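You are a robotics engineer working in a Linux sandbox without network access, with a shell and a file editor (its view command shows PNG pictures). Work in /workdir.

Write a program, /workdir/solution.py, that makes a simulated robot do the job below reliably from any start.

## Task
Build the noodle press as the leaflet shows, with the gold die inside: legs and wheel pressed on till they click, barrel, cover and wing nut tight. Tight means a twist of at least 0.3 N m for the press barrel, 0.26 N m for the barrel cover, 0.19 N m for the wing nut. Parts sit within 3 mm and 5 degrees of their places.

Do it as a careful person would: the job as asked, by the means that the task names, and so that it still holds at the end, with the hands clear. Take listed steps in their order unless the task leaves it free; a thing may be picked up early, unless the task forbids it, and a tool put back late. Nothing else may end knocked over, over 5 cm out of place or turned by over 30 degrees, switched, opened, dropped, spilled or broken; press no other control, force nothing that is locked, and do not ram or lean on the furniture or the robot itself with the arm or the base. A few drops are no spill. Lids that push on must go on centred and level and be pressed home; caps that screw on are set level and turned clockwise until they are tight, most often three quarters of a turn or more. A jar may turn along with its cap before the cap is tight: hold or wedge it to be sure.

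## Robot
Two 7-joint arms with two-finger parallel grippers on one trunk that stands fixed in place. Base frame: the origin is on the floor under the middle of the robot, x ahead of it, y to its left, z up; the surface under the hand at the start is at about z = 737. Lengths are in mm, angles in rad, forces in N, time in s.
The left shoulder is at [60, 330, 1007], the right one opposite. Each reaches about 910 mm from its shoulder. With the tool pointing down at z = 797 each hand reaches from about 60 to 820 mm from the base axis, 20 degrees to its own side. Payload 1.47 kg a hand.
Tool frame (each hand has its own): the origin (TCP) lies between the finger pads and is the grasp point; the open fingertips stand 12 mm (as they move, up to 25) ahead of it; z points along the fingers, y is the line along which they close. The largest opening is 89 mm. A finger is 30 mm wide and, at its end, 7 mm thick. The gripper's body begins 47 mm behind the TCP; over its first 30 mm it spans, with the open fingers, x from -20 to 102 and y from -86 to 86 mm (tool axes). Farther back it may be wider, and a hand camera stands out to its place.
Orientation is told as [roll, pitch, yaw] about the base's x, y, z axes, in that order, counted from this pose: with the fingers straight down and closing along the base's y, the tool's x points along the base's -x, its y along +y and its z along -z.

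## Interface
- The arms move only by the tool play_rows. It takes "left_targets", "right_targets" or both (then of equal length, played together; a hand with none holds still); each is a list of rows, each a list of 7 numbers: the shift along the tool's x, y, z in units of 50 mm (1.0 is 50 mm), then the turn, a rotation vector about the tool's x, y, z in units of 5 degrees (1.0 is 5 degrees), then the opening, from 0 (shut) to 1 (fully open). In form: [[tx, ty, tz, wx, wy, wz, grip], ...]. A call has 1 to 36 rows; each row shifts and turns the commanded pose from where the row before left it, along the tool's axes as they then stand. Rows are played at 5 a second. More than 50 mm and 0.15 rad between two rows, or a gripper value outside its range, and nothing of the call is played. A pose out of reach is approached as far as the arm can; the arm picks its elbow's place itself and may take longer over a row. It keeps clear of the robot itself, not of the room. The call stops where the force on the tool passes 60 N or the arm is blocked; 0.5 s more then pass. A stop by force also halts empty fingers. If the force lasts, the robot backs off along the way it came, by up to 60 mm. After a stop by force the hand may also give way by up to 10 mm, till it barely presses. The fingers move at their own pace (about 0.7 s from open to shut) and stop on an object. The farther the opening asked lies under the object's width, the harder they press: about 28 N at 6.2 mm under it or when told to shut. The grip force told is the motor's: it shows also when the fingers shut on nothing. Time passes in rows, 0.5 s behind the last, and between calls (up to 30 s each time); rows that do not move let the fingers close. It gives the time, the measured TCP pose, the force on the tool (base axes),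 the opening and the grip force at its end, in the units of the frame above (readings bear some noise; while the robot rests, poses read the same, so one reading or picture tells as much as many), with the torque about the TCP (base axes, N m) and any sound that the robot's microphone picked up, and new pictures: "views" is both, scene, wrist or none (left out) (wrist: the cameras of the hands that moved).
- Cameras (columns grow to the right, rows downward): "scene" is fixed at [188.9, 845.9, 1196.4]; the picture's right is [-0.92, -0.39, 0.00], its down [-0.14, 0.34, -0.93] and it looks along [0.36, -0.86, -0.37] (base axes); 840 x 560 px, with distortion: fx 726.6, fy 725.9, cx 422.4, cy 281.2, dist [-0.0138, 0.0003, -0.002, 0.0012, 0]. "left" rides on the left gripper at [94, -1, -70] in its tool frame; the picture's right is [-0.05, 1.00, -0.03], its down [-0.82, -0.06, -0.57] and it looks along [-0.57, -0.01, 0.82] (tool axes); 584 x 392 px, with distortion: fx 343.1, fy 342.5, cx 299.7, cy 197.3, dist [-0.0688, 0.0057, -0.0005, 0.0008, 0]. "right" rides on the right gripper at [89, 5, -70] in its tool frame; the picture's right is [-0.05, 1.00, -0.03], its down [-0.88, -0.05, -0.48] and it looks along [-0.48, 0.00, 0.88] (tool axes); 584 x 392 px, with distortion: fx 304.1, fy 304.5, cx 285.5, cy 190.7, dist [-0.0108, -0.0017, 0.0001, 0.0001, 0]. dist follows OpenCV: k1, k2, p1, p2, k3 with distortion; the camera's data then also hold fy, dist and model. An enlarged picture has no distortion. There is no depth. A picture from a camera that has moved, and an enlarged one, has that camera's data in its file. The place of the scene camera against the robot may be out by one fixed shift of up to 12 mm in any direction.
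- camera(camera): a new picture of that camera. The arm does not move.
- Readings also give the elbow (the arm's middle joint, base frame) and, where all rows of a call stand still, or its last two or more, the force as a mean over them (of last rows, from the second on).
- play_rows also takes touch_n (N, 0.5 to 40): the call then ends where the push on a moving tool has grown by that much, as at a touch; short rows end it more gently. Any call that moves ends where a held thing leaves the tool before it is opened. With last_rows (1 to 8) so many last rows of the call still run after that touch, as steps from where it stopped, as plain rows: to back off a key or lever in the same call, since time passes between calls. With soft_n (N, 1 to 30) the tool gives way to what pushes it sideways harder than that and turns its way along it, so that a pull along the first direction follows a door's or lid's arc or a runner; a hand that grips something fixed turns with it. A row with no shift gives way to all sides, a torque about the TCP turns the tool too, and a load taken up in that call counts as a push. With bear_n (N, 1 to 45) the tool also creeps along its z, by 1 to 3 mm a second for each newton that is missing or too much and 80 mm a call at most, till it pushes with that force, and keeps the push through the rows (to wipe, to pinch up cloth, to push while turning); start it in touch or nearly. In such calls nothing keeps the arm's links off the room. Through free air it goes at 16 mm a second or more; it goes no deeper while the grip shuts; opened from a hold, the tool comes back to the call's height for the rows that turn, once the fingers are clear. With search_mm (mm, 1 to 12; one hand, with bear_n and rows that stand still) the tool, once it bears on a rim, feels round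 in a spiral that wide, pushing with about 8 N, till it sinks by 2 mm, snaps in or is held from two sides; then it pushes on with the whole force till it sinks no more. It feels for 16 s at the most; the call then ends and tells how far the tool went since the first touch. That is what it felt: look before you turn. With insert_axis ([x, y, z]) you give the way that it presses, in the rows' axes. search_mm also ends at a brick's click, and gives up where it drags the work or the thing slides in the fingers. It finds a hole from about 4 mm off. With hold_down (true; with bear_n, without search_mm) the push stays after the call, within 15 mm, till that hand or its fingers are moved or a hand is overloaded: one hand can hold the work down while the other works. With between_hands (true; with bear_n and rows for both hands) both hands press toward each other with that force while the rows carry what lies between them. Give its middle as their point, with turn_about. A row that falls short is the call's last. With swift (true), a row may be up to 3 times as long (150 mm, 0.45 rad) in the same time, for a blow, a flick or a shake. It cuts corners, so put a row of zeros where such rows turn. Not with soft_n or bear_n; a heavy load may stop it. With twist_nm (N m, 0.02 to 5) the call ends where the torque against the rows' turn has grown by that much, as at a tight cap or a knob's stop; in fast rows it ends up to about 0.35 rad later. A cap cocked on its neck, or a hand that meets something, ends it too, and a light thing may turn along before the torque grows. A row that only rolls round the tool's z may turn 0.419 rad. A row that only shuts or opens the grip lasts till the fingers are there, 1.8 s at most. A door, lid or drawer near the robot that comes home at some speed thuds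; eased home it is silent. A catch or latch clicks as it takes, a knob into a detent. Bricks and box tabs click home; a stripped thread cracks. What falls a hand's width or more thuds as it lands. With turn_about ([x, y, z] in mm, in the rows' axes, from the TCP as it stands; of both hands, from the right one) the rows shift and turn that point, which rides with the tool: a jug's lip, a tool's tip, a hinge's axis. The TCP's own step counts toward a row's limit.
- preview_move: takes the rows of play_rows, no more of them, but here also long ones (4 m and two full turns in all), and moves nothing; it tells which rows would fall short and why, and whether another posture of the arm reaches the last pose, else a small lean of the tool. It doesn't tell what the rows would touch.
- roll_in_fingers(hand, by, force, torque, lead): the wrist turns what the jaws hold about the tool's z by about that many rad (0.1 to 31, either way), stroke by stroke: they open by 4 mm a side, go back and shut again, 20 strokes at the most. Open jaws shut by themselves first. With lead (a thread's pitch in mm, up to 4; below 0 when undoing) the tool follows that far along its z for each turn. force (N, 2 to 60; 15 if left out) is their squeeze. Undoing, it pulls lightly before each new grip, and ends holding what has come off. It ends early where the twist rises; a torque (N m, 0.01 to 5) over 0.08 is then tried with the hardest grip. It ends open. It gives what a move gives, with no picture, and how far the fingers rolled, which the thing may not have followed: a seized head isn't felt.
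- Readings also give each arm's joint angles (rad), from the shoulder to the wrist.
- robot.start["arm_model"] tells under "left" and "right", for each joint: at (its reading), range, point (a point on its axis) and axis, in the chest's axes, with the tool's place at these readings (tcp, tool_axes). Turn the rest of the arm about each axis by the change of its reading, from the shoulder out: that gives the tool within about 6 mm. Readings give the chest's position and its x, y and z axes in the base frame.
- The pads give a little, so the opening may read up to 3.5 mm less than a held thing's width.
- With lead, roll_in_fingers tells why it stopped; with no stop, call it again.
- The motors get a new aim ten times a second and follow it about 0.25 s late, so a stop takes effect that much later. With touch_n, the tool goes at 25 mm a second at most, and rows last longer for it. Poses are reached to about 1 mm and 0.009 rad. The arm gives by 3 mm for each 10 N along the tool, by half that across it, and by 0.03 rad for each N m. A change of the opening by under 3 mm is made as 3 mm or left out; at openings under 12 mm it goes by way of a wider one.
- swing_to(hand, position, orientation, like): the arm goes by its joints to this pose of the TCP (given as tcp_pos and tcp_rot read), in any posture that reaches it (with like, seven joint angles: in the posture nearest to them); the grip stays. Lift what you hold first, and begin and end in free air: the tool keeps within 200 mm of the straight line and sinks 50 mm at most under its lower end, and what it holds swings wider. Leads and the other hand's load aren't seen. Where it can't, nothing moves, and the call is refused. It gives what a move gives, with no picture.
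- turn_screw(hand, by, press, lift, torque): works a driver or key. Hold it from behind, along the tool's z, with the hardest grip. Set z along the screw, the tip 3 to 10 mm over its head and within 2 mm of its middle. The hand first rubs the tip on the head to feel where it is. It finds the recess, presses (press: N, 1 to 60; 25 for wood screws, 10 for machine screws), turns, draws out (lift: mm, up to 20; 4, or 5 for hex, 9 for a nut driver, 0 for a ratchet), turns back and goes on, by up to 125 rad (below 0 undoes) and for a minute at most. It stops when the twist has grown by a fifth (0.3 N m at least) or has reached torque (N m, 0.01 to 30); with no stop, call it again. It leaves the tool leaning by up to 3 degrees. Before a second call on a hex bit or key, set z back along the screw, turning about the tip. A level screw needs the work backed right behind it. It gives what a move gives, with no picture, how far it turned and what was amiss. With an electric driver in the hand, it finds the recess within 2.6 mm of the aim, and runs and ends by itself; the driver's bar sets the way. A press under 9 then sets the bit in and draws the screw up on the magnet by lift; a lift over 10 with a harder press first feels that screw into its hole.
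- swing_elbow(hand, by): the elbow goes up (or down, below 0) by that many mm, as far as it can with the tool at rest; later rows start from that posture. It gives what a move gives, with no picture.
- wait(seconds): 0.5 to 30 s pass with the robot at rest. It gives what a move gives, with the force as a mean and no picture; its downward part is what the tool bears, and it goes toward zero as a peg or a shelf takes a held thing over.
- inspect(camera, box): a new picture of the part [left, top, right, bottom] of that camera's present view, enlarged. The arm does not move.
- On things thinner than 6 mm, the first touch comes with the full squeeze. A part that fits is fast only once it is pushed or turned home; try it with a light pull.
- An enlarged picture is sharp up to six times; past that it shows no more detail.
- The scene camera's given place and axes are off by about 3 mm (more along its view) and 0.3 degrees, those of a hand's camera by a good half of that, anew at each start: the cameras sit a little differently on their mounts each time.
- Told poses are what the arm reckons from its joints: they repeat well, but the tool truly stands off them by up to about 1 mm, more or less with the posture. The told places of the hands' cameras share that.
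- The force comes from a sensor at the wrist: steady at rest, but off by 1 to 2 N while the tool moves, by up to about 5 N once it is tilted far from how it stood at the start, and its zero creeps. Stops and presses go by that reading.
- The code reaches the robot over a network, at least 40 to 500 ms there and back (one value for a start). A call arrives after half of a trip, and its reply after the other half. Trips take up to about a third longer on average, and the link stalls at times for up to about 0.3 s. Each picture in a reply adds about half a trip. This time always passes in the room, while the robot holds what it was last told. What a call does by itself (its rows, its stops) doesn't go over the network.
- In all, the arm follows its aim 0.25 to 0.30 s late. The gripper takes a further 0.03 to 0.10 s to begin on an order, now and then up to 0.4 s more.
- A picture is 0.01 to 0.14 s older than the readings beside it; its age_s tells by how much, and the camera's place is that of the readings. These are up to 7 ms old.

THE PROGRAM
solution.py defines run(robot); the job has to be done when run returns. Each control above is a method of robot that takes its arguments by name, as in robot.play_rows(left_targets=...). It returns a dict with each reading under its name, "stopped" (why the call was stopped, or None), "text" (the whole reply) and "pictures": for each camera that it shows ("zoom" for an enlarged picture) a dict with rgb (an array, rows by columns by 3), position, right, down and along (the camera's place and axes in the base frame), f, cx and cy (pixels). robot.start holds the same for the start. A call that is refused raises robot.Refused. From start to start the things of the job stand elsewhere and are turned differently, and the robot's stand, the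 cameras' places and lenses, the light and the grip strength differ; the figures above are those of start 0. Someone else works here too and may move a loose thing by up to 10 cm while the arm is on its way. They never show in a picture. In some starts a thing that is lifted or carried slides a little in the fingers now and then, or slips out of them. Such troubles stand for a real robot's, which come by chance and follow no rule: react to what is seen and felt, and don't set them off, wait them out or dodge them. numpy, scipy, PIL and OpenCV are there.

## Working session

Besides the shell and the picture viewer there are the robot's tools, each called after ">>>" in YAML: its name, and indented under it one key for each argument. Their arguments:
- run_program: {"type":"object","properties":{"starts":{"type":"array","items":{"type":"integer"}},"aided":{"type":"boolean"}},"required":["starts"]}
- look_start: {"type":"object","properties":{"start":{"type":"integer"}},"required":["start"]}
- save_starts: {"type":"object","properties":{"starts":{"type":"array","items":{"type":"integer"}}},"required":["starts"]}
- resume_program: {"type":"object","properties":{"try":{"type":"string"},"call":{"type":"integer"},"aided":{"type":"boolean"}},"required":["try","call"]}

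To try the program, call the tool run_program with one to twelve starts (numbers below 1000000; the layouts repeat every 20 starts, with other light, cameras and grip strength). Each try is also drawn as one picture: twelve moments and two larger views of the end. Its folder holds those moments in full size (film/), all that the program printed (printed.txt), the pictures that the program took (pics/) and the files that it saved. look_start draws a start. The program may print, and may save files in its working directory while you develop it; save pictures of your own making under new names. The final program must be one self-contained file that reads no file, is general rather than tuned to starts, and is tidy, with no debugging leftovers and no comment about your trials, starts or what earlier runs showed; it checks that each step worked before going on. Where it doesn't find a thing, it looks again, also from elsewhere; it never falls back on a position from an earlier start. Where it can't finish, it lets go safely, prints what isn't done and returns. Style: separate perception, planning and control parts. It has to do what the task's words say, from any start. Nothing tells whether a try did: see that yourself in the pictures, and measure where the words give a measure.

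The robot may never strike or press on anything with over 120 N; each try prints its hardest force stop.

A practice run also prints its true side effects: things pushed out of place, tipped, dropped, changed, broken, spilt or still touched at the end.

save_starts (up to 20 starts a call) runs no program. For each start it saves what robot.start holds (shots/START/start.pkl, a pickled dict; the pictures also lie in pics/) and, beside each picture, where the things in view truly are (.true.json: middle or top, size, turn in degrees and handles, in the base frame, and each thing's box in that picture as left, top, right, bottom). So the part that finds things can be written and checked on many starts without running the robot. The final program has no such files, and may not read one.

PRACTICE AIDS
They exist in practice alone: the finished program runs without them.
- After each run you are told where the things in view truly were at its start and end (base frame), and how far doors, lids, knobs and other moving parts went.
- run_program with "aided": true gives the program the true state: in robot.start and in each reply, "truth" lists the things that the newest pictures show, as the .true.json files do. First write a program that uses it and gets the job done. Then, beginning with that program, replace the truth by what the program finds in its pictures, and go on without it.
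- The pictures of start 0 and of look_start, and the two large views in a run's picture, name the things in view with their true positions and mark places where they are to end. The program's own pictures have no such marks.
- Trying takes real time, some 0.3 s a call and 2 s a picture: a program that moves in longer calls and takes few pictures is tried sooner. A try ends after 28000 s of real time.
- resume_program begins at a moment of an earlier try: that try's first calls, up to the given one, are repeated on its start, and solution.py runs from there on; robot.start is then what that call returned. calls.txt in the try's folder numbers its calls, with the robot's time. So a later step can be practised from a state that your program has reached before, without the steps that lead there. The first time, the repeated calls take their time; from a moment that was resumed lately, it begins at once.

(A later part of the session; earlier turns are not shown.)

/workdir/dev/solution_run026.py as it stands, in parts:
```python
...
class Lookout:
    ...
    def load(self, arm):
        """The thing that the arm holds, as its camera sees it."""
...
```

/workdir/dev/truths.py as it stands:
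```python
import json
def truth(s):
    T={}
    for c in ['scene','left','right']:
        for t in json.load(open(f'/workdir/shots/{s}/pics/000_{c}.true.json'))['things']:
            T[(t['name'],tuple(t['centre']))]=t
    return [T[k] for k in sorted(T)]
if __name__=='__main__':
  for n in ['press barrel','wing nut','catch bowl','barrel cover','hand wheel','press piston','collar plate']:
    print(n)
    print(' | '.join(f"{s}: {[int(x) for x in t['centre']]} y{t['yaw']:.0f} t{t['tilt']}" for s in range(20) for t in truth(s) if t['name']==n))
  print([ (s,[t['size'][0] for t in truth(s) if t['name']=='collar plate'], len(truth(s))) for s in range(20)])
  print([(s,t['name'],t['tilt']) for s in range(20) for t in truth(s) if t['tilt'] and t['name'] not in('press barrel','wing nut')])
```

View /workdir/pics/a.png

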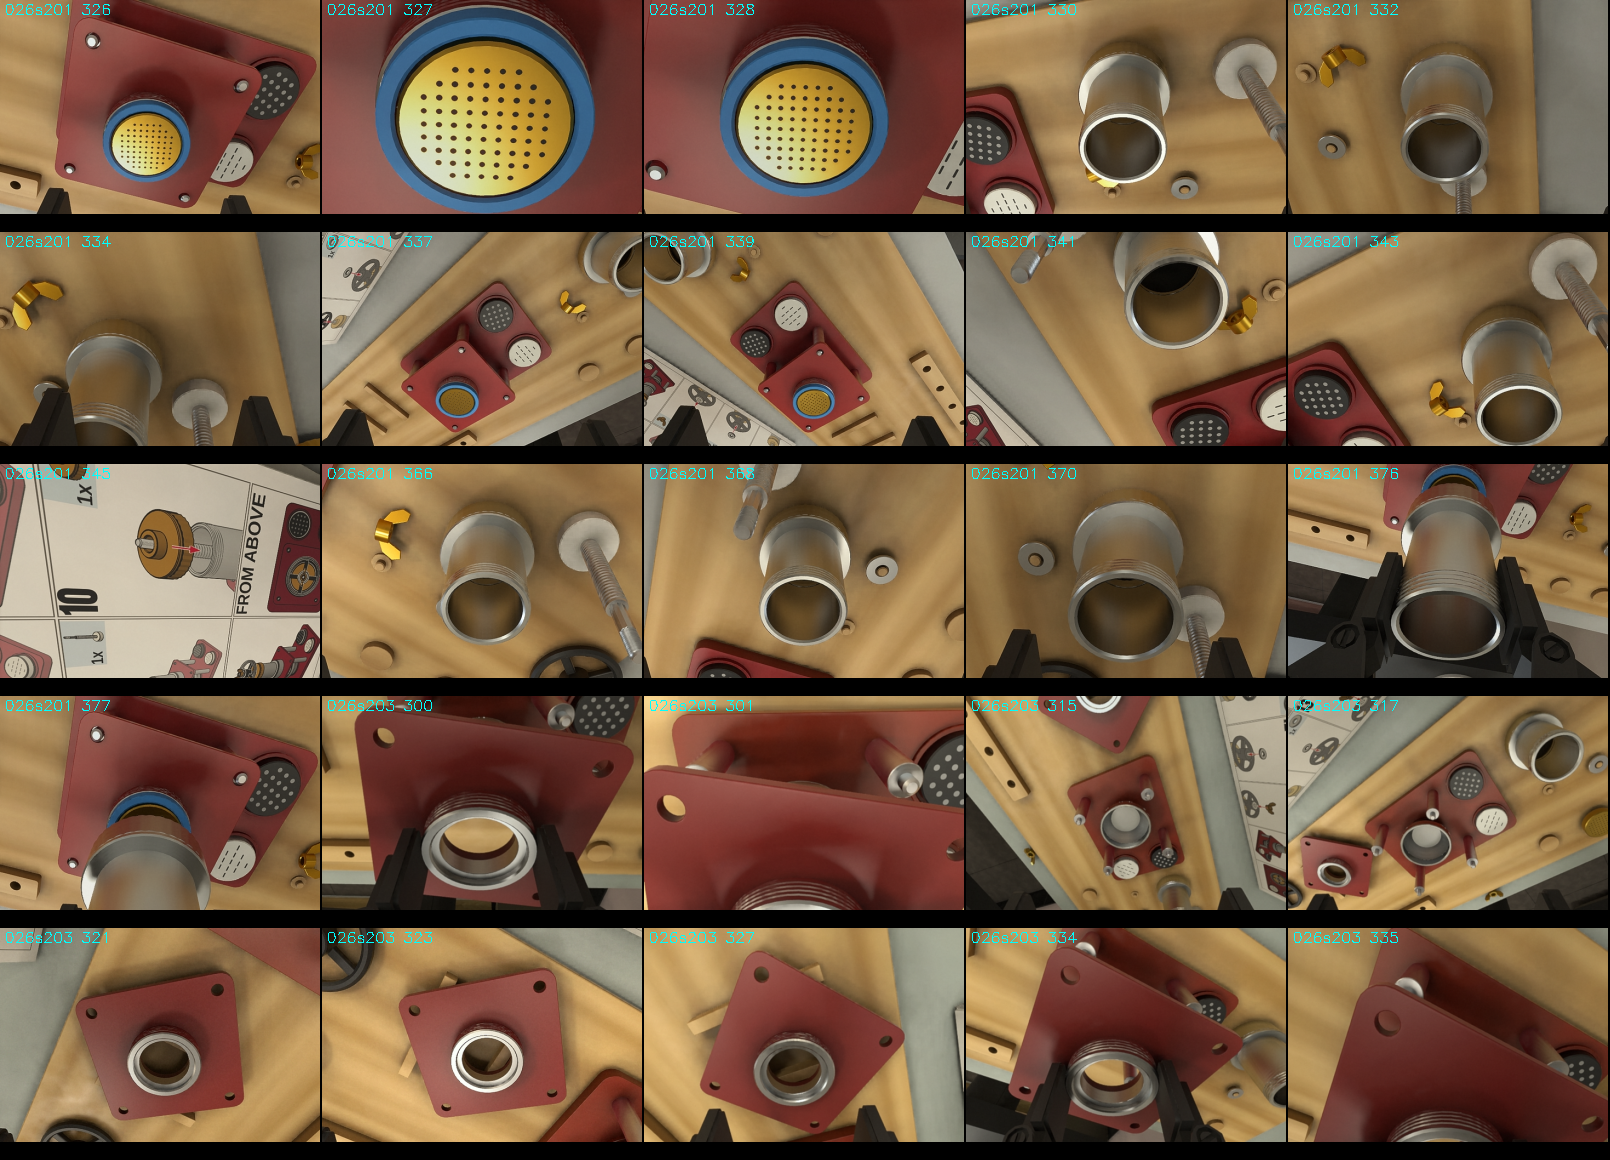

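View /workdir/pics/b.png

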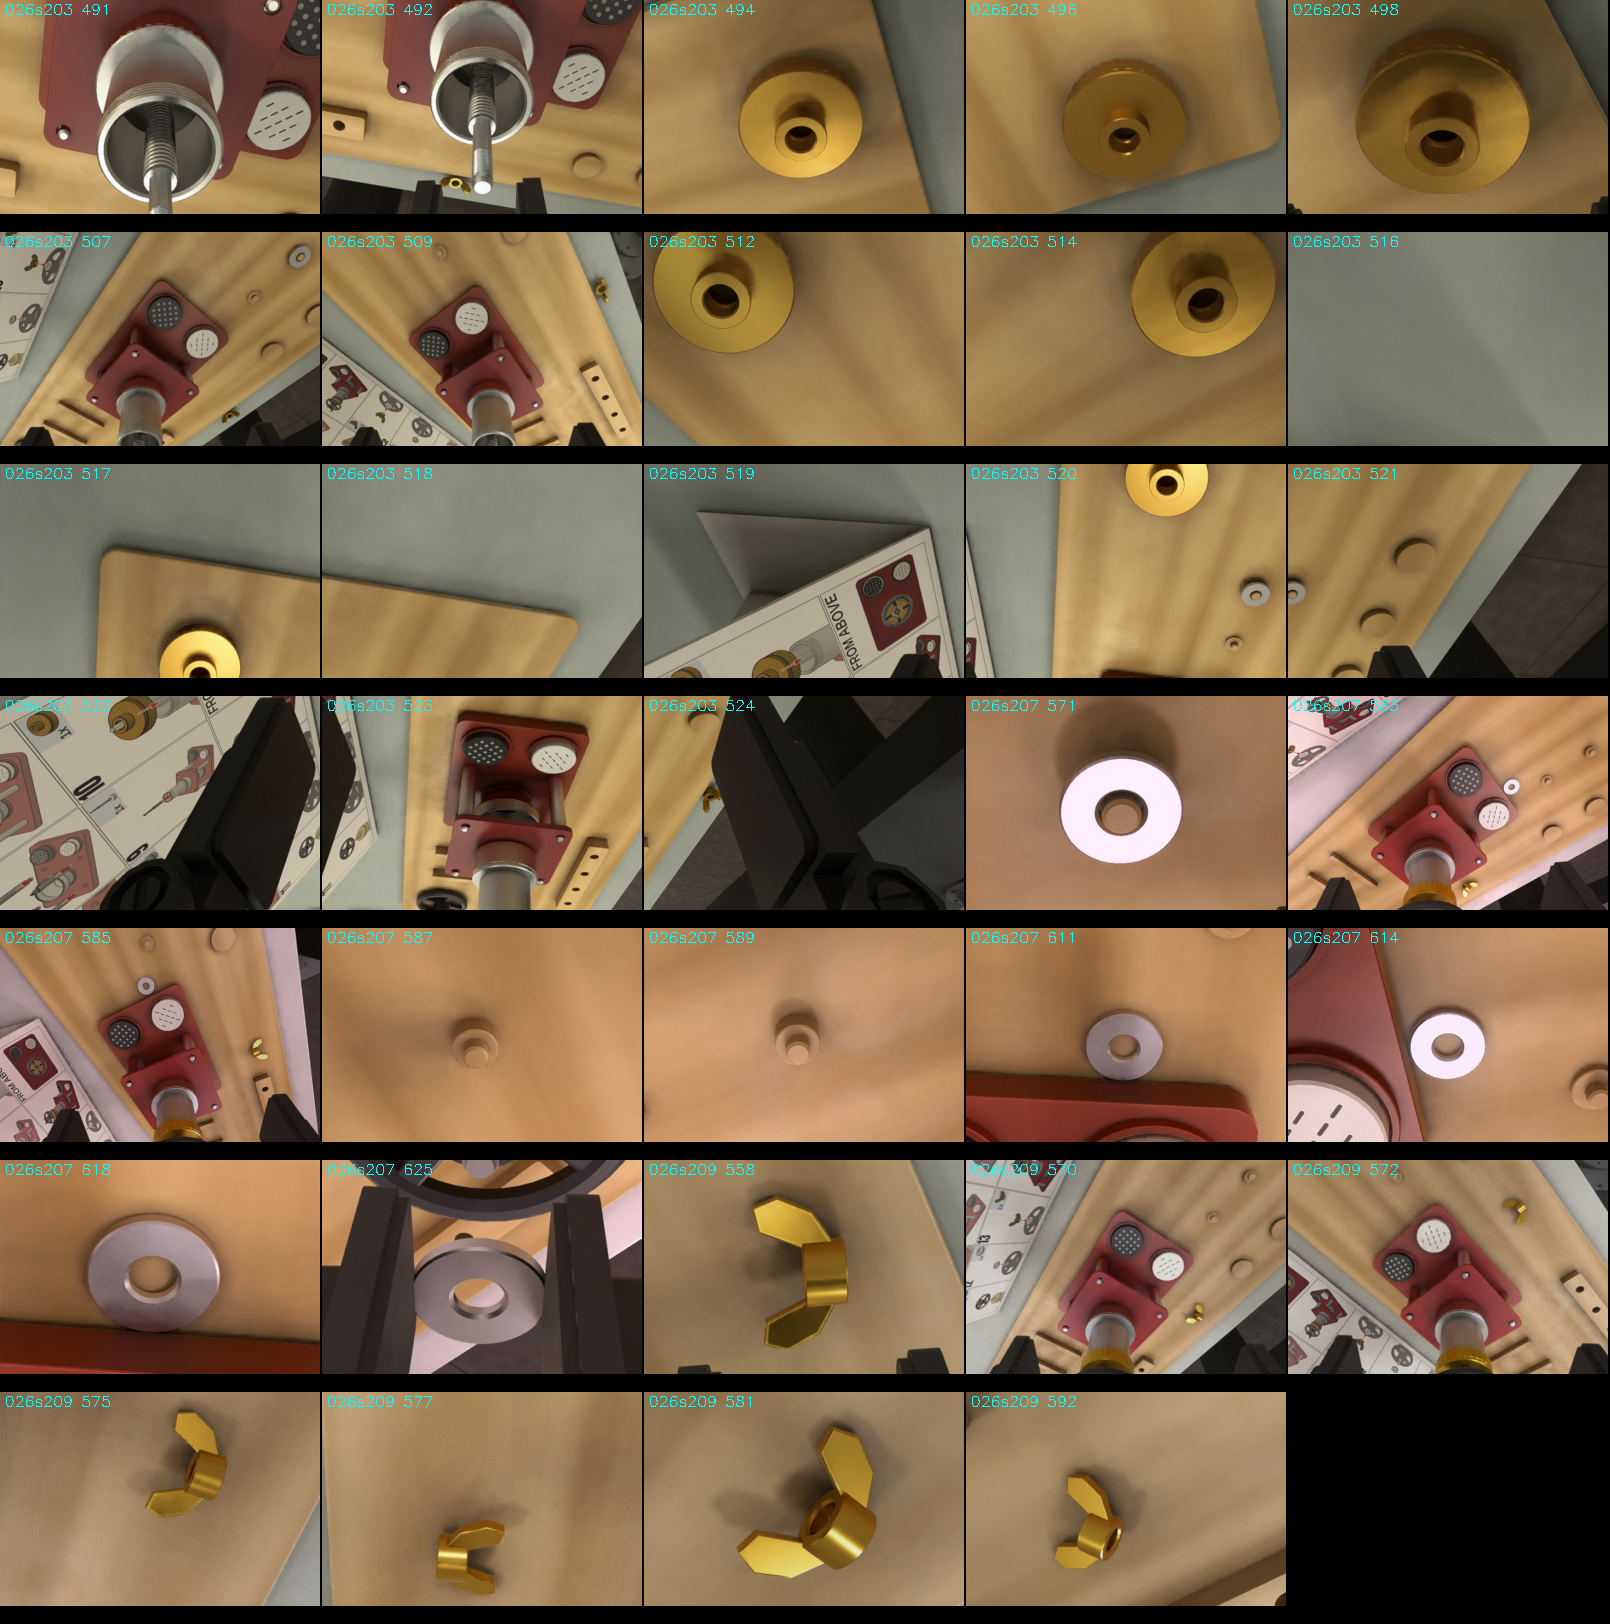

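View /workdir/pics/c.png

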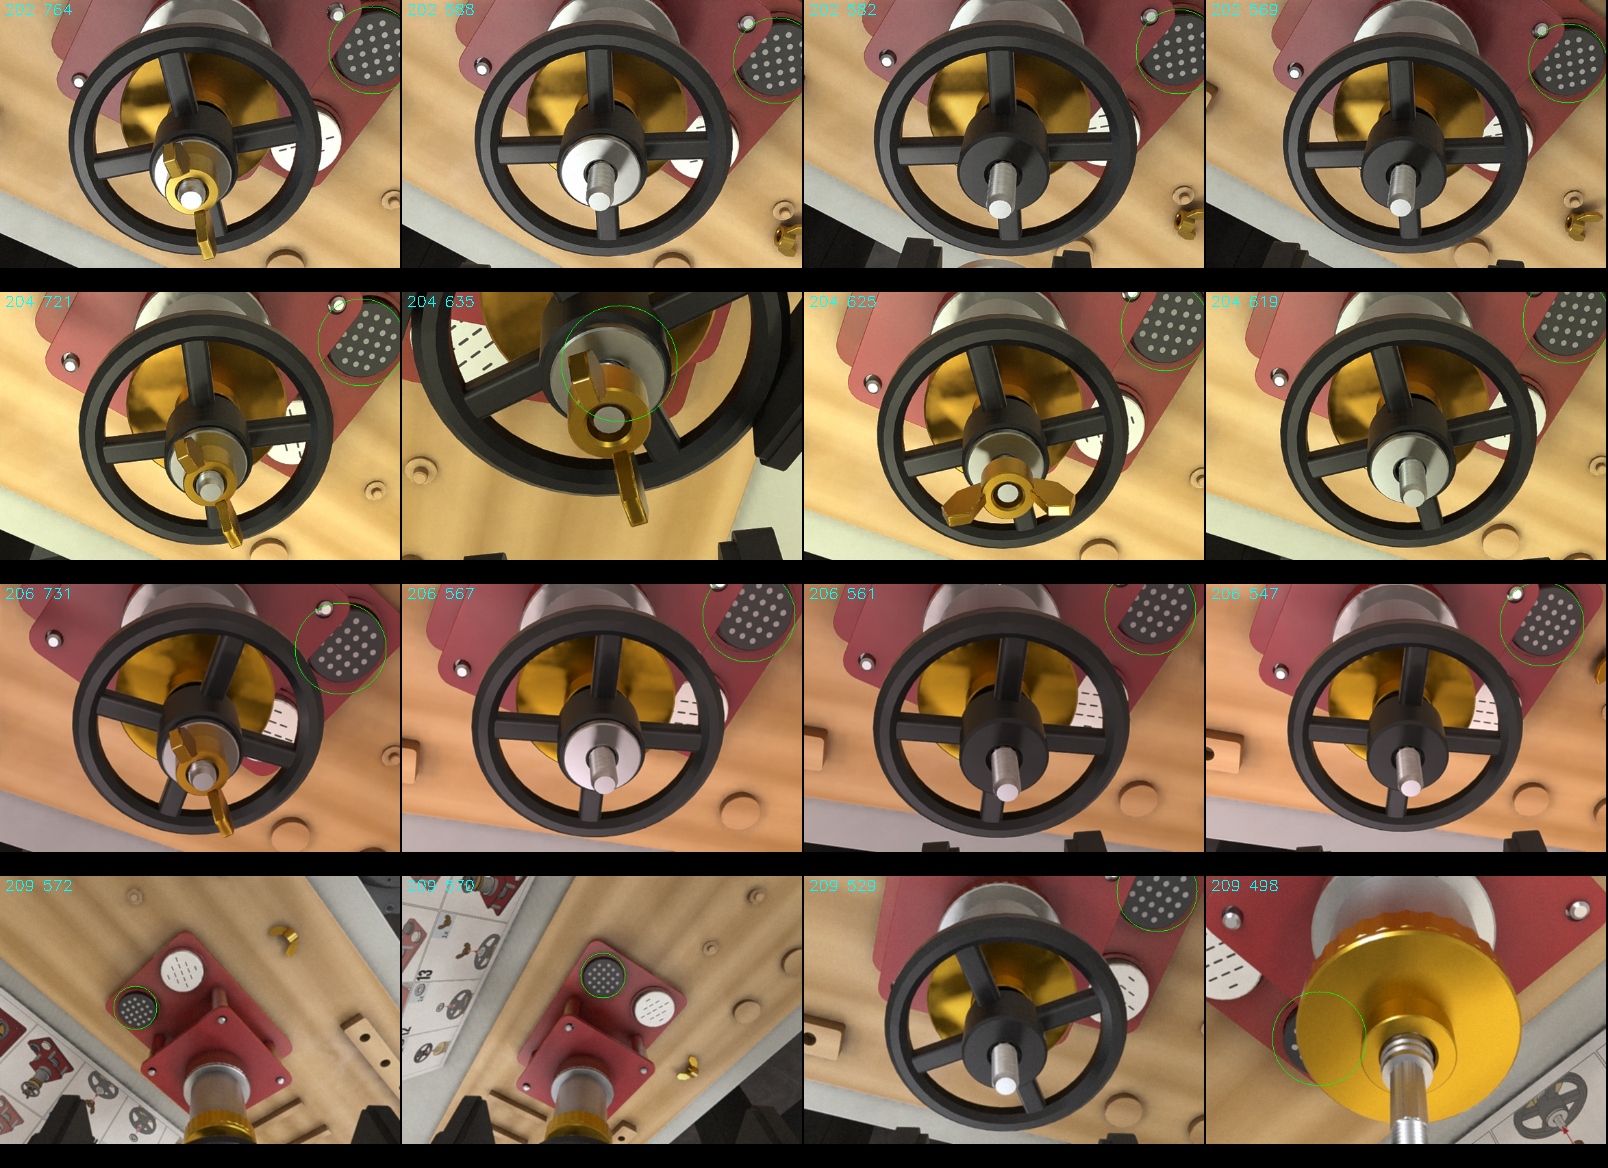

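```bash
cd /workdir && sed -n 252,300p runs/026_start203/calls.txt; cat dev/leaf.py; cat dev/lib.py; cat runs/026_start203/pics/30[01]_zoom.json
```

```text
252 416.2 s play_rows
253 418.2 s play_rows
254 418.3 s inspect
255 418.7 s inspect
256 419.9 s play_rows
257 421.2 s play_rows
258 422.9 s play_rows
259 424.3 s play_rows
260 441.5 s play_rows
261 442.9 s play_rows
262 444.9 s play_rows
263 445.0 s inspect
264 445.4 s inspect
265 446.6 s play_rows
266 447.8 s play_rows
267 449.5 s play_rows
268 450.8 s play_rows
269 468.0 s play_rows
270 469.3 s play_rows
271 471.4 s play_rows
272 474.7 s play_rows
273 478.2 s play_rows
274 479.2 s play_rows
275 482.9 s play_rows
276 485.3 s play_rows
277 485.4 s inspect
278 489.5 s play_rows
279 489.6 s inspect
280 492.9 s swing_to
281 498.1 s play_rows
282 498.2 s inspect
283 501.8 s play_rows
284 501.9 s inspect
285 508.1 s play_rows
286 509.5 s swing_to
287 514.3 s play_rows
288 514.4 s inspect
289 515.5 s play_rows
290 518.0 s play_rows
291 519.5 s play_rows
292 521.0 s play_rows
293 523.8 s play_rows
294 524.0 s inspect
295 524.2 s inspect
296 525.4 s play_rows
297 526.6 s play_rows
298 529.4 s play_rows
299 530.5 s play_rows
300 534.1 s play_rows
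from lib import *
L=[];B=[]
for s in range(40):
    d=pickle.load(open(f'shots/{s}/start.pkl','rb')); p=d['pictures']['scene']; v=View(p,campose(p))
    T=[t for c in('scene','left','right') for t in json.load(open(f'shots/{s}/pics/000_{c}.true.json'))['things']]
    P=unpack(pickle.load(open(f'dev/scene{s%20}.pkl','rb'))['base']).pose; P=Pose(P((24,0,-6)),P.R)
    def rect(P,xs,ys,v):
        g=np.stack(np.meshgrid(xs,ys),-1); u=v.project(P(np.dstack([g,0*g[...,:1]]))).astype(np.float32); return cv2.remap(v.rgb,u[...,0],u[...,1],cv2.INTER_CUBIC)
    ims=[rect(P.shifted(6*Z),np.arange(-100,100,2.),np.arange(70,-70,-2.),View(d['pictures'][c],campose(d['pictures'][c]))) for c in('scene','left','right')]
    B.append(cv2.putText(np.hstack(ims),str(s),(2,12),0,.45,(255,255,0),1))
    L.append(cv2.putText(rect(P@Pose(np.array([0,150,-20.]),turn(62*DEG*X)),np.arange(-230,230,1.5),np.arange(330,0,-1.5),v),str(s),(2,12),0,.45,(255,0,0),1))
mont(B,5,'pics/a.png'); mont(L[20:],5,'pics/b.png')
import glob,pickle,sys,time,json,os
sys.path.insert(0,'/workdir/dev')
from mont import mont
from truths import truth
for _f in sorted(glob.glob('/workdir/src/*.py')): exec(compile(open(_f).read(),_f,'exec'))
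for _k,_v in list(globals().items()):
    if isinstance(_v,Shape): _v.name=_k.lower()
np.set_printoptions(precision=2,suppress=True,linewidth=170)
def campose(p):
    u,_,v=np.linalg.svd(np.c_[p['right'],p['down'],p['along']]); return Pose(np.array(p['position'],float),u@v)
def draw(view,things,others=(),k=1,crop=None,shift=False):
    im=cv2.resize(view.rgb,None,fx=k,fy=k,interpolation=cv2.INTER_CUBIC)
    for t in things:
        P,T=t.edges(view.camera.p,[*[o for o in others if o is not t],*view.fingers])
        if not len(P): continue
        u,n=view.trace(t,P,T)
        if shift: u=u+view.best_shift(u,n,6)
        o,w=view.match(u,n); z=view.pixels_per_mm(t.middle)
        for a,b,c in zip(u,o,w):
            if abs(a).max()<5000: cv2.circle(im,tuple(np.rint((a+.5)*k-.5).astype(int).tolist()),1 if k>1 else 0,(0,255,0) if c>0 and abs(b)<max(1,.3*z) else (255,0,255),-1)
    if crop:
        c=view.project(things[0].middle)*k; r=things[0].extent*view.pixels_per_mm(things[0].middle)*k*1.15
        M=np.array([[1,0,r-c[0]],[0,1,r-c[1]]])*crop/2/r; im=cv2.warpAffine(im,M,(crop,crop),flags=cv2.INTER_AREA)
    return im
def logviews(run,tag,cal=None):
    L=pickle.load(open(f'/workdir/runs/{run}/log.pkl','rb')); cal=cal or pickle.load(open('/workdir/dev/cal7.pkl','rb'))
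    return [View(p,campose(p)@Pose(cal[h][:3],turn(cal[h][3:]))) for t,h,p,_ in L if t==tag]
def section(v,t,r,h0,h1,res):
    ex=unit(np.cross(t.middle-v.camera.p,t.pose.axis)); xs=np.arange(-r,r,res); hs=np.arange(h1,h0,-res)
    P=t.pose.p+t.scale*(xs[None,:,None]*ex+hs[:,None,None]*t.pose.axis); u=v.project(P).astype(np.float32)
    im=cv2.remap(v.rgb,u[...,0],u[...,1],cv2.INTER_CUBIC); im=(255*(im/255.)**.75).astype(np.uint8)
    for s in t.shape.solids:
        if isinstance(s,Lathe):
            for a,b in s.profile:
                for sg in(-1,1): cv2.circle(im,(int((sg*a+r)/res+.5),int((h1-b)/res+.5)),1,(0,255,0),-1)
    return im
def xray(t,V,r0,r1,h0,h1,res=.15):
    rs=np.arange(r0,r1,res); hs=np.arange(h1,h0,-res); a=np.linspace(0,2*np.pi,72,endpoint=False); M=0
    for v in V:
        P,T=t.edges(v.camera.p); u,n=v.trace(t,P,T)
        tt=fit(t,[v],freedom([1,1,.01],0,axes=turn_onto(Z,unit(t.middle-v.camera.p))),reach=1.5,slack=.01)
        Rr,H,A=np.meshgrid(rs,hs,a); P=np.c_[(Rr*np.cos(A)).ravel(),(Rr*np.sin(A)).ravel(),H.ravel()]; T=np.c_[-np.sin(A).ravel(),np.cos(A).ravel(),0*H.ravel()]
        u,n=v.trace(tt,P,T); M=M+v.support(u,n,.9).reshape(Rr.shape).mean(2)/len(V)
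    M=ndimage.gaussian_filter(M,.7); pk=np.argwhere((M==ndimage.maximum_filter(M,(7,5)))&(M>.27)); pk=sorted(pk.tolist(),key=lambda q:-M[q[0],q[1]])[:12]
    return ' '.join('(%.1f,%.1f):%.2f'%(rs[j],hs[i],M[i,j]) for i,j in pk)
def survey(s):
    d=pickle.load(open(glob.glob(f'/workdir/runs/01[123]_start{s}/survey.pkl')[0],'rb'))
    for e in d['log']: e[2]['rgb']=cv2.imdecode(e[2].pop('png'),1)
    return d
def surveyviews(s,cal=True):
    d=survey(s); st=d['start']; V={}
    for h in HANDS:
        cam=HandCamera(st['pictures'][h],Pose(np.array(st[h+'_tcp_pos']),Rotation.from_euler('xyz',st[h+'_tcp_rot']).as_matrix()@DOWN))
        E=[e for e in d['log'] if e[0]=='finger' and e[1]==h]
        if cal: assert cam.calibrate([cam.view(e[2],Pose(*e[3]),e[4]) for e in E],Pose(*E[0][3]),E[0][4])
        for e in d['log']:
            if e[1]==h: V.setdefault(e[0],[]).append(cam.view(e[2],Pose(*e[3]),e[4]))
        p=dict(st['pictures'][h]); K=np.array([[p['f'],0,p['cx']-.5],[0,p['fy'],p['cy']-.5],[0,0,1]]); K2=K.copy(); K2[1,1]=p['f']
        p['rgb']=cv2.undistort(p['rgb'],K,np.array(p['dist']),None,K2)
        V.setdefault('start',[]).append(cam.view(p,Pose(np.array(st[h+'_tcp_pos']),Rotation.from_euler('xyz',st[h+'_tcp_rot']).as_matrix()@DOWN),88.8))
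    return V,d['truth']
def rims(obs,tol=.3):
    """obs: (view, thing, others) with the thing laid on that view; prints per rim dr, dh and support"""
    S=obs[0][1].shape; G={}
    for v,t,oth in obs:
        eye=t.pose.local(v.camera.p)/t.scale; lines=[]
        for i,so in enumerate(S.solids):
            if isinstance(so,Lathe):
                for rim,(P,T) in zip(so.rims,so.creases(S.step)): lines.append(((i,)+tuple(map(float,rim)),P,T,np.cross(T,Z),Z))
                for P,T in so.outlines(eye,S.step): q=P-so.at; lines.append(((i,round(float(norm(q[:,:2],axis=1).mean()),2),'side%.0f'%q[:,2].mean()),P,T,unit(q*[1,1,0]),0*Z))
            else:
                ax=so.frame.axis
                for P,T in so.creases(S.step):
                    q=so.frame.local(P); hole=np.ptp(T,axis=0).max()>1; nm='hole%.0f'%(np.ptp(q[:,0])/2) if hole else 'edge%.0f'%(heading(T[0]@so.frame.R)/DEG) if len(P)>3 else 'corner'
                    lines.append(((min(i,2) if S is WHEEL else min(i,1) if S is NUT else i,nm,round(float(q[0,2]),2)),P,T,np.cross(T,ax),ax))
        for key,P,T,out,ax in lines:
            W=t.point(P); k=np.ones(len(P),bool)
            for o in(t,*oth,*v.fingers): k&=~o.hides(W,v.camera.p)
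            u,n=v.trace(t,P,T); k&=v.shows(u)
            if k.sum()<1: continue
            z=v.pixels_per_mm(t.middle); o,w=v.match(u[k],n[k]); w=w*np.exp(-.5*(o/max(.8,tol*z))**2); g=pixel_gradients(v,W[k],n[k])@t.pose.R*t.scale
            G.setdefault(key,[]).append(np.c_[(g*out[k]).sum(1)/z,g@ax/z,o/z,w])
    for key,rows in G.items():
        r=np.vstack(rows); w=r[:,3]
        if len(r)<5*len(obs): continue
        x=np.linalg.solve(r[:,:2].T@(r[:,:2]*w[:,None])+np.eye(2)*.02*w.sum()+1e-6*np.eye(2),r[:,:2].T@(w*r[:,2]))
        print('%s %+.2f %+.2f s%.2f n%d;'%(','.join(map(str,key)),*x,w.mean(),len(r)/len(obs)),end=' ')
    print()
def laid(t,v,oth=()): return fit(t,[v],freedom([2,2,.01],0,axes=turn_onto(Z,unit(t.middle-v.camera.p))),reach=1,others=oth,slack=.01)
def nearest_truth(n,t,T):
    key=n.split()[0] if 'die' in n or 'leg' in n else {'barrel':'press barrel'}.get(n,n)
    c=[k for k in T if key in k['name']]
    if not c: return None,999,0
    k=min(c,key=lambda k:norm(k['centre']-t.middle)); return k,norm(k['centre']-t.middle),t.tilt/DEG-k['tilt']
def unpack(e): return Thing(globals()[e[0].upper()],Pose(e[1],e[2]),e[3],e[4])
def events(run):
    f=open(glob.glob(f'/workdir/runs/{run}'+('' if 'start' in run else '*')+'/events.pkl')[0],'rb'); E=[]
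    while True:
        try: E.append(pickle.load(f))
        except EOFError: return E
_PM={}
def eview(run,v):
    d=glob.glob(f'/workdir/runs/{run}' if 'start' in run else f'/workdir/runs/{run}*')[0]
    if d not in _PM:
        ids=[int(l.split()[0]) for l in open(d+'/calls.txt') if 'inspect' in l]
        fs=sorted(glob.glob(d+'/pics/*_zoom.png'),key=lambda f:int(os.path.basename(f).split('_')[0])); _PM[d]=dict(zip(ids,fs))
    rgb=cv2.imread(_PM[d][v['id']])[...,::-1].copy()
    w=View(dict(rgb=rgb,f=v['f'],cx=v['c'][0],cy=v['c'][1]),Pose(*v['cam']),[unpack(f) for f in v['fingers']]); w.id=v['id']; return w
def mkscene(d):
    sc=Scene(unpack(d['base'])); sc.things={k:unpack(t) for k,t in d.items()}; return sc
{"position": [684.0, -108.1, 977.9], "right": [0.0478, -0.9984, -0.0298], "down": [-0.8226, -0.0563, 0.566], "along": [-0.5667, -0.0025, -0.824], "f": 445.9, "cx": 270.0, "cy": 186.2, "age_s": 0.113}{"position": [684.0, -108.1, 977.8], "right": [0.0478, -0.9984, -0.0298], "down": [-0.8225, -0.0562, 0.566], "along": [-0.5667, -0.0026, -0.8239], "f": 588.5, "cx": 257.5, "cy": 350.0, "age_s": 0.115}
```

```bash
cd /workdir && cat src/20*.py src/22*.py
```

```text
# ======================================================================================
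# Perception
# ======================================================================================

SHAPE_ERROR = 0.003
TONES = np.array([[1, 0, 1 / 3], [-1, -1, 1 / 3], [0, 1, 1 / 3]])


class View:
    """An undistorted picture with its camera's pose, and the edges found in it."""
    BINS = 12

    def __init__(self, picture, camera, fingers=()):
        self.rgb, self.camera, self.fingers = picture["rgb"], camera, list(fingers)
        self.f, self.centre = picture["f"], np.array([picture["cx"], picture["cy"]]) - 0.5
        self.size = np.array(self.rgb.shape[1::-1])

    def project(self, points):
        local = self.camera.local(points)
        return self.f * local[..., :2] / np.maximum(local[..., 2:], 1.0) + self.centre

    def ray(self, pixels):
        flat = (np.asarray(pixels, float) - self.centre) / self.f
        return unit(flat @ self.camera.R[:, :2].T + self.camera.axis)

    def on_level(self, pixels, z):
        rays = self.ray(pixels)
        return self.camera.p + rays * (z - self.camera.p[2]) / np.minimum(rays[..., 2:], -1e-3)

    def pixels_per_mm(self, point):
        return self.f / max(self.camera.local(point)[2], 1.0)

    def shows(self, pixels, margin=3):
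        return ((pixels >= margin) & (pixels < self.size - margin - 1)).all(-1)

    @cached_property
    def edgels(self):
        """Sub-pixel places, normals and strengths (0 to 1) of the picture's colour edges."""
        image = cv2.GaussianBlur(self.rgb.astype(np.float32), (0, 0), 0.8)
        gx, gy = (cv2.Scharr(image, cv2.CV_32F, *d) / 32 for d in ((1, 0), (0, 1)))
        xx, yy, xy = (gx * gx).sum(2), (gy * gy).sum(2), (gx * gy).sum(2)
        size = np.sqrt((xx + yy + np.hypot(xx - yy, 2 * xy)) / 2)
        contrast = np.sqrt(((gx * gx + gy * gy) / (image + 40) ** 2).sum(2))
        floor = max(0.012, 2.5 * np.median(contrast))
        rows, columns = np.nonzero(contrast > floor)
        angle = np.arctan2(2 * xy[rows, columns], (xx - yy)[rows, columns]) / 2
        places, normals, here = np.c_[columns, rows], np.c_[np.cos(angle), np.sin(angle)], size[rows, columns]
        before, after = (ndimage.map_coordinates(size, (places + s * normals).T[::-1], order=1) for s in (-1, 1))
        peak = (here > before) & (here >= after)
        places = places + normals * ((after - before) / (2 * (2 * here - before - after) + 1e-9))[:, None]
        return places[peak], normals[peak], np.minimum(1.0, contrast[rows, columns][peak] / (2 * floor))

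    @cached_property
    def distances(self):
        """For each edge direction, every pixel's distance to such an edge, in quarter pixels."""
        places, normals, strengths = self.edgels
        columns, rows = np.clip(np.rint(places).astype(int), 0, self.size - 1).T
        angles = heading(normals.T)
        maps = []
        for k in range(self.BINS):
            chosen = (np.abs(wrap(angles - k * np.pi / self.BINS, np.pi)) < 0.26) & (strengths > 0.6)
            free = np.ones(self.size[::-1], np.uint8)
            free[rows[chosen], columns[chosen]] = 0
            maps.append(np.minimum(4 * cv2.distanceTransform(free, cv2.DIST_L2, 3), 255).astype(np.uint8))
        return np.array(maps)

    @cached_property
    def tree(self):
        return cKDTree(self.keys(*self.edgels[:2]))

    @staticmethod
    def keys(places, normals):
        nx, ny = normals.T
        return np.c_[places, 4 * (nx * nx - ny * ny), 8 * nx * ny]

    def trace(self, thing, points, tangents):
        """Pixels and picture normals of a thing's edge points."""
        pixels = self.project(thing.point(points))
        along = unit(self.project(thing.point(points + 0.1 * tangents)) - pixels)
        return pixels, along[:, ::-1] * [1, -1]

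    def support(self, pixels, normals, tolerance):
        """How near (0 to 1) each pixel is to an edge of its direction; 0 outside the picture."""
        bins = np.rint(np.arctan2(normals[..., 1], normals[..., 0]) * self.BINS / np.pi).astype(int) % self.BINS
        cells = np.clip(np.rint(pixels).astype(int), 0, self.size - 1)
        table = np.exp(-0.5 * (np.arange(256) / 4 / tolerance) ** 2).astype(np.float32)
        return table[self.distances[bins, cells[..., 1], cells[..., 0]]] * self.shows(pixels, 0)

    def best_shift(self, pixels, normals, reach):
        """The shift, within reach pixels, that lays these edge points best on the picture's edges."""
        thin = max(1, len(pixels) // 160)
        pixels, normals = pixels[::thin], normals[::thin]
        step = max(1.0, reach / 14)
        shifts = square_grid(reach, step)
        while True:
            merit = self.support(pixels + shifts[:, None], normals, max(1.0, 0.7 * step)).mean(1)
            best = shifts[np.argsort(-merit)[:10]]
            if step <= 1:
                return best[0]
            step = max(1.0, step / 2.5)
            shifts = (best[:, None] + square_grid(2 * step, step)).reshape(-1, 2)

    def match(self, pixels, normals):
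        """Each point's offset along its normal to the nearest like edge, and the trust in that match."""
        places, found, strengths = self.edgels
        if len(places) == 0:
            return np.zeros(len(pixels)), np.zeros(len(pixels))
        nearest = self.tree.query(self.keys(pixels, normals))[1]
        gap = places[nearest] - pixels
        offset = (gap * normals).sum(1)
        aside = (gap ** 2).sum(1) - offset ** 2
        alike = np.abs((found[nearest] * normals).sum(1))
        return offset, strengths[nearest] * (alike > 0.9) * (aside < 6 + 0.3 * offset ** 2)


def freedom(shift, tilt, spin=0.0, size=0.0, axes=np.eye(3), axis=Z):
    """How far a fit may move a thing: columns of spreads of (shift, turn, scale)."""
    spread = np.zeros((7, 8))
    spread[:3, :3] = axes * shift
    spread[3:6, 3:6] = (np.eye(3) - np.outer(axis, axis)) @ (axes * tilt)
    spread[3:6, 6] = spin * axis
    spread[6, 7] = size
    return spread


def loose(thing, shift, tilt):
    """The freedom of a thing that may be off in every way."""
    return freedom(shift, tilt, max(tilt, 0.03) * bool(thing.shape.period), axis=thing.pose.axis)


def moved(thing, change):
    """The thing shifted, turned about its middle and rescaled by a (shift, turn, scale) vector."""
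    R, scale = turn(change[3:6]) @ thing.pose.R, thing.scale * (1 + change[6])
    return replace(thing, pose=Pose(thing.middle + change[:3] - R @ (scale * thing.shape.middle), R), scale=scale)


def pixel_gradients(view, world, normals):
    """How far each point's pixel moves along its normal for each mm that the point moves."""
    local = view.camera.local(world)
    depth = local[:, 2:]
    slope = np.c_[normals, -(normals * local[:, :2] / depth).sum(1)] * view.f / depth
    return slope @ view.camera.R.T


def fit(guess, views, spread, reach=6.0, others=(), slack=0.4, coarse=1.0):
    """Lays a thing's edges on those of the views, each of which may be off by about slack mm."""
    spread = np.c_[np.eye(7)[6] * SHAPE_ERROR, spread]
    shared = spread.shape[1]
    thing, state = guess, np.zeros(shared + 2 * len(views))
    own = [slice(shared + 2 * i, shared + 2 * i + 2) for i in range(len(views))]
    zooms = [view.pixels_per_mm(guess.middle) for view in views]
    marks = []
    for round_, tolerance in enumerate(np.geomspace(coarse, 0.2, 12)):
        if round_ % 5 == 0:
            edges = [thing.edges(v.camera.p, [*others, *v.fingers]) for v in views]
        normal, pull, marks = np.eye(len(state)), -state, [np.zeros(10)]
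        for view, (points, tangents), mine, zoom in zip(views, edges, own, zooms):
            pixels, normals = view.trace(thing, points, tangents)
            if round_ == 0 and reach and view.shows(pixels).sum() > 8:
                state[mine] = view.best_shift(pixels, normals, reach * zoom) / (slack * zoom)
                pull[mine] = -state[mine]
            pixels = pixels + state[mine] * slack * zoom
            shown = view.shows(pixels)
            if shown.sum() < 8:
                continue
            world, pixels, normals = thing.point(points[shown]), pixels[shown], normals[shown]
            offset, trust = view.match(pixels, normals)
            width = max(0.6, tolerance * zoom)
            weight = trust * np.exp(-0.5 * (offset / width) ** 2) / width ** 2 * min(1, 80 / len(points))
            slope = pixel_gradients(view, world, normals)
            arm = world - thing.middle
            rows = np.zeros((len(world), len(state)))
            rows[:, :shared] = np.c_[slope, np.cross(arm, slope), (slope * arm).sum(1)] @ spread
            rows[:, mine] = normals * slack * zoom
            normal += rows.T @ (rows * weight[:, None])
            pull += rows.T @ (weight * offset)
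            marks.append(trust * np.exp(-0.5 * (offset / max(0.8, 0.3 * zoom)) ** 2))
        state = state + np.linalg.solve(normal, pull)
        thing = moved(guess, spread @ state[:shared])
    discord = np.mean(state[shared:] ** 2) if views else 0.0
    score = np.concatenate(marks).mean() / (1 + (discord / 25) ** 2)
    return replace(moved(guess, spread[:, 1:] @ state[1:shared]), score=float(score))


def camera_pose(picture):
    u, _, v = np.linalg.svd(np.c_[picture["right"], picture["down"], picture["along"]])
    return Pose(np.array(picture["position"], float), u @ v)


class HandCamera:
    """A hand's camera: its lens, and its true place on the gripper."""

    def __init__(self, picture, tool):
        self.mount = tool.inverse() @ camera_pose(picture)
        self.correction = Pose()
        self.size = np.array(picture["rgb"].shape[1::-1])
        self.f, self.centre = picture["f"], np.array([picture["cx"], picture["cy"]])
        self.barrel = picture.get("dist", [0])[0]

    def view(self, picture, tool, opening):
        pad = Pose(np.array([0, opening / 2, fingertip(opening)]))
        fingers = [Thing(FINGER, tool @ spun(a) @ pad, 1.0) for a in (0, np.pi)]
        return View(picture, camera_pose(picture) @ self.correction, fingers)

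    def box(self, tool, points):
        """The part of the picture to enlarge so that it shows these points."""
        local = (tool @ self.mount).local(points)
        flat = np.clip(local[:, :2] / np.maximum(local[:, 2:], 1.0), -1.2, 1.2)
        pixels = self.f * flat * (1 + self.barrel * (flat ** 2).sum(1, keepdims=True)) + self.centre
        low, high = np.clip([pixels.min(0), pixels.max(0)], 0, self.size - 1)
        half = (self.size - 1) * np.clip(((high - low) / (self.size - 1)).max(), 1 / 6, 1) / 2
        middle = np.clip((low + high) / 2, half, self.size - 1 - half)
        return np.round([*(middle - half), *(middle + half)], 1).tolist()

    def tiles(self, count):
        """Overlapping boxes, count by count, that cover the picture."""
        span = (self.size - 1) * min(1.0, 1.075 / count)
        lefts, tops = np.linspace(0, self.size - 1 - span, count).T
        return [np.round([x, y, x + span[0], y + span[1]], 1).tolist() for y in tops for x in lefts]

    def calibrate(self, views, tool, opening):
        """Sets the camera's place right by where it sees its own fingers; tells whether that worked."""
        outline = FINGER_OUTLINE + (0, opening / 2, fingertip(opening))
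        jaws = Thing(Shape([Strokes(outline * (1, side, 1)) for side in (1, -1)], 0.5), tool, 1.0)
        for view in views:
            view.fingers = []
        seen = max((fit(jaws, views, freedom(2, 0.001, 0.001), reach, slack=0.02, coarse=coarse)
                    for reach, coarse in ((5, 1), (0, 3))), key=lambda thing: thing.score)
        if seen.score < 0.75:
            return False
        true_mount = seen.pose.inverse() @ tool @ self.mount
        self.correction, self.mount = self.correction @ self.mount.inverse() @ true_mount, true_mount
        return True
```

```bash
cd /workdir && sed -n 230,253p runs/026_start203/calls.txt; python - <<'EOF'
import cv2,glob,os,numpy as np,json
ims=[]
for p in sorted(glob.glob('runs/026_start203/pics/*_zoom.png')):
    n=int(os.path.basename(p).split('_')[0])
    if 266<=n<=301:
        im=cv2.imread(p); k=min(540/im.shape[1],370/im.shape[0]); im=cv2.resize(im,None,fx=k,fy=k); c=np.zeros((372,542,3),np.uint8); c[:im.shape[0],:im.shape[1]]=im
        cv2.putText(c,str(n),(4,14),0,.5,(255,255,0),1); ims.append(c); print(n,json.load(open(p[:-3]+'json')))
while len(ims)%3: ims.append(0*ims[0])
cv2.imwrite('pics/a.png',np.vstack([np.hstack(ims[i:i+3]) for i in range(0,len(ims),3)]))
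EOF
cat src/24*.py | grep -n -A32 '^def track'; grep -n -A16 '^def lined_up' src/30*.py
```

```text
230 359.9 s play_rows
231 361.5 s swing_to
232 366.6 s play_rows
233 366.8 s inspect
234 370.4 s play_rows
235 370.5 s inspect
236 375.0 s play_rows
237 377.1 s swing_to
238 381.9 s play_rows
239 382.0 s inspect
240 383.2 s play_rows
241 385.6 s play_rows
242 387.1 s play_rows
243 388.6 s play_rows
244 391.9 s play_rows
245 392.0 s inspect
246 392.4 s inspect
247 393.6 s play_rows
248 394.8 s play_rows
249 396.3 s play_rows
250 397.6 s play_rows
251 414.9 s play_rows
252 416.2 s play_rows
253 418.2 s play_rows
267 {'position': [686.7, -57.6, 1016.1], 'right': [-0.8498, -0.5212, -0.0781], 'down': [-0.4739, 0.6907, 0.5461], 'along': [-0.2307, 0.5012, -0.834], 'f': 613.8, 'cx': 271.4, 'cy': 274.0, 'age_s': 0.098}
269 {'position': [735.7, 126.9, 1016.0], 'right': [0.5151, -0.8536, -0.0773], 'down': [-0.6949, -0.4687, 0.5454], 'along': [-0.5018, -0.2273, -0.8346], 'f': 613.3, 'cx': 268.9, 'cy': 274.4, 'age_s': 0.122}
273 {'position': [675.4, 127.0, 921.7], 'right': [0.7743, -0.6322, -0.025], 'down': [-0.505, -0.6413, 0.5777], 'along': [-0.3813, -0.4347, -0.8159], 'f': 527.0, 'cx': 280.2, 'cy': 271.0, 'age_s': 0.107}
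280 {'position': [684.3, -112.7, 971.4], 'right': [0.0024, -0.9995, -0.0324], 'down': [-0.8166, -0.0206, 0.5769], 'along': [-0.5773, 0.0251, -0.8161], 'f': 428.9, 'cx': 273.9, 'cy': 183.0, 'age_s': 0.099}
281 {'position': [684.3, -112.6, 971.4], 'right': [0.0025, -0.9995, -0.0324], 'down': [-0.8166, -0.0207, 0.577], 'along': [-0.5773, 0.025, -0.8161], 'f': 558.6, 'cx': 260.9, 'cy': 345.6, 'age_s': 0.111}
290 {'position': [684.6, -112.9, 976.5], 'right': [0.0139, -0.9995, -0.0296], 'down': [-0.8199, -0.0283, 0.5718], 'along': [-0.5723, 0.0163, -0.8198], 'f': 439.4, 'cx': 274.5, 'cy': 192.3, 'age_s': 0.105}
291 {'position': [684.6, -112.9, 976.3], 'right': [0.0139, -0.9995, -0.0295], 'down': [-0.8198, -0.0283, 0.572], 'along': [-0.5725, 0.0162, -0.8197], 'f': 573.7, 'cx': 265.0, 'cy': 349.8, 'age_s': 0.097}
300 {'position': [684.0, -108.1, 977.9], 'right': [0.0478, -0.9984, -0.0298], 'down': [-0.8226, -0.0563, 0.566], 'along': [-0.5667, -0.0025, -0.824], 'f': 445.9, 'cx': 270.0, 'cy': 186.2, 'age_s': 0.113}
301 {'position': [684.0, -108.1, 977.8], 'right': [0.0478, -0.9984, -0.0298], 'down': [-0.8225, -0.0562, 0.566], 'along': [-0.5667, -0.0026, -0.8239], 'f': 588.5, 'cx': 257.5, 'cy': 350.0, 'age_s': 0.115}
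217:def lined_up(tool, held, seat):
218-    """The tool's pose at which the thing that it holds sits in the seat."""
219-    R = turn_onto(held.pose.axis, Z)
220-    if held.shape is PLATE:
221-        R = turn(Z * wrap(heading(seat.pose.R[:, 0]) - heading(R @ held.pose.R[:, 0]), PLATE.period)) @ R
222-    return tool.turned(R, held.pose.p).shifted(seat.pose.p - held.pose.p)
223-
224-
225-def slant_cost(poses):
226-    return 3.5 * np.arccos(np.clip(-stacked(poses)[1][:, 2, 2], -1, 1))
227-
228-
229-def repeat_cost(pick, failed):
230-    return sum(4.0 for old in failed if norm(turn_vector(old.R.T @ pick.R)) < 0.3 and norm(old.p - pick.p) < 12)
231-
232-
233-class Planner:
```

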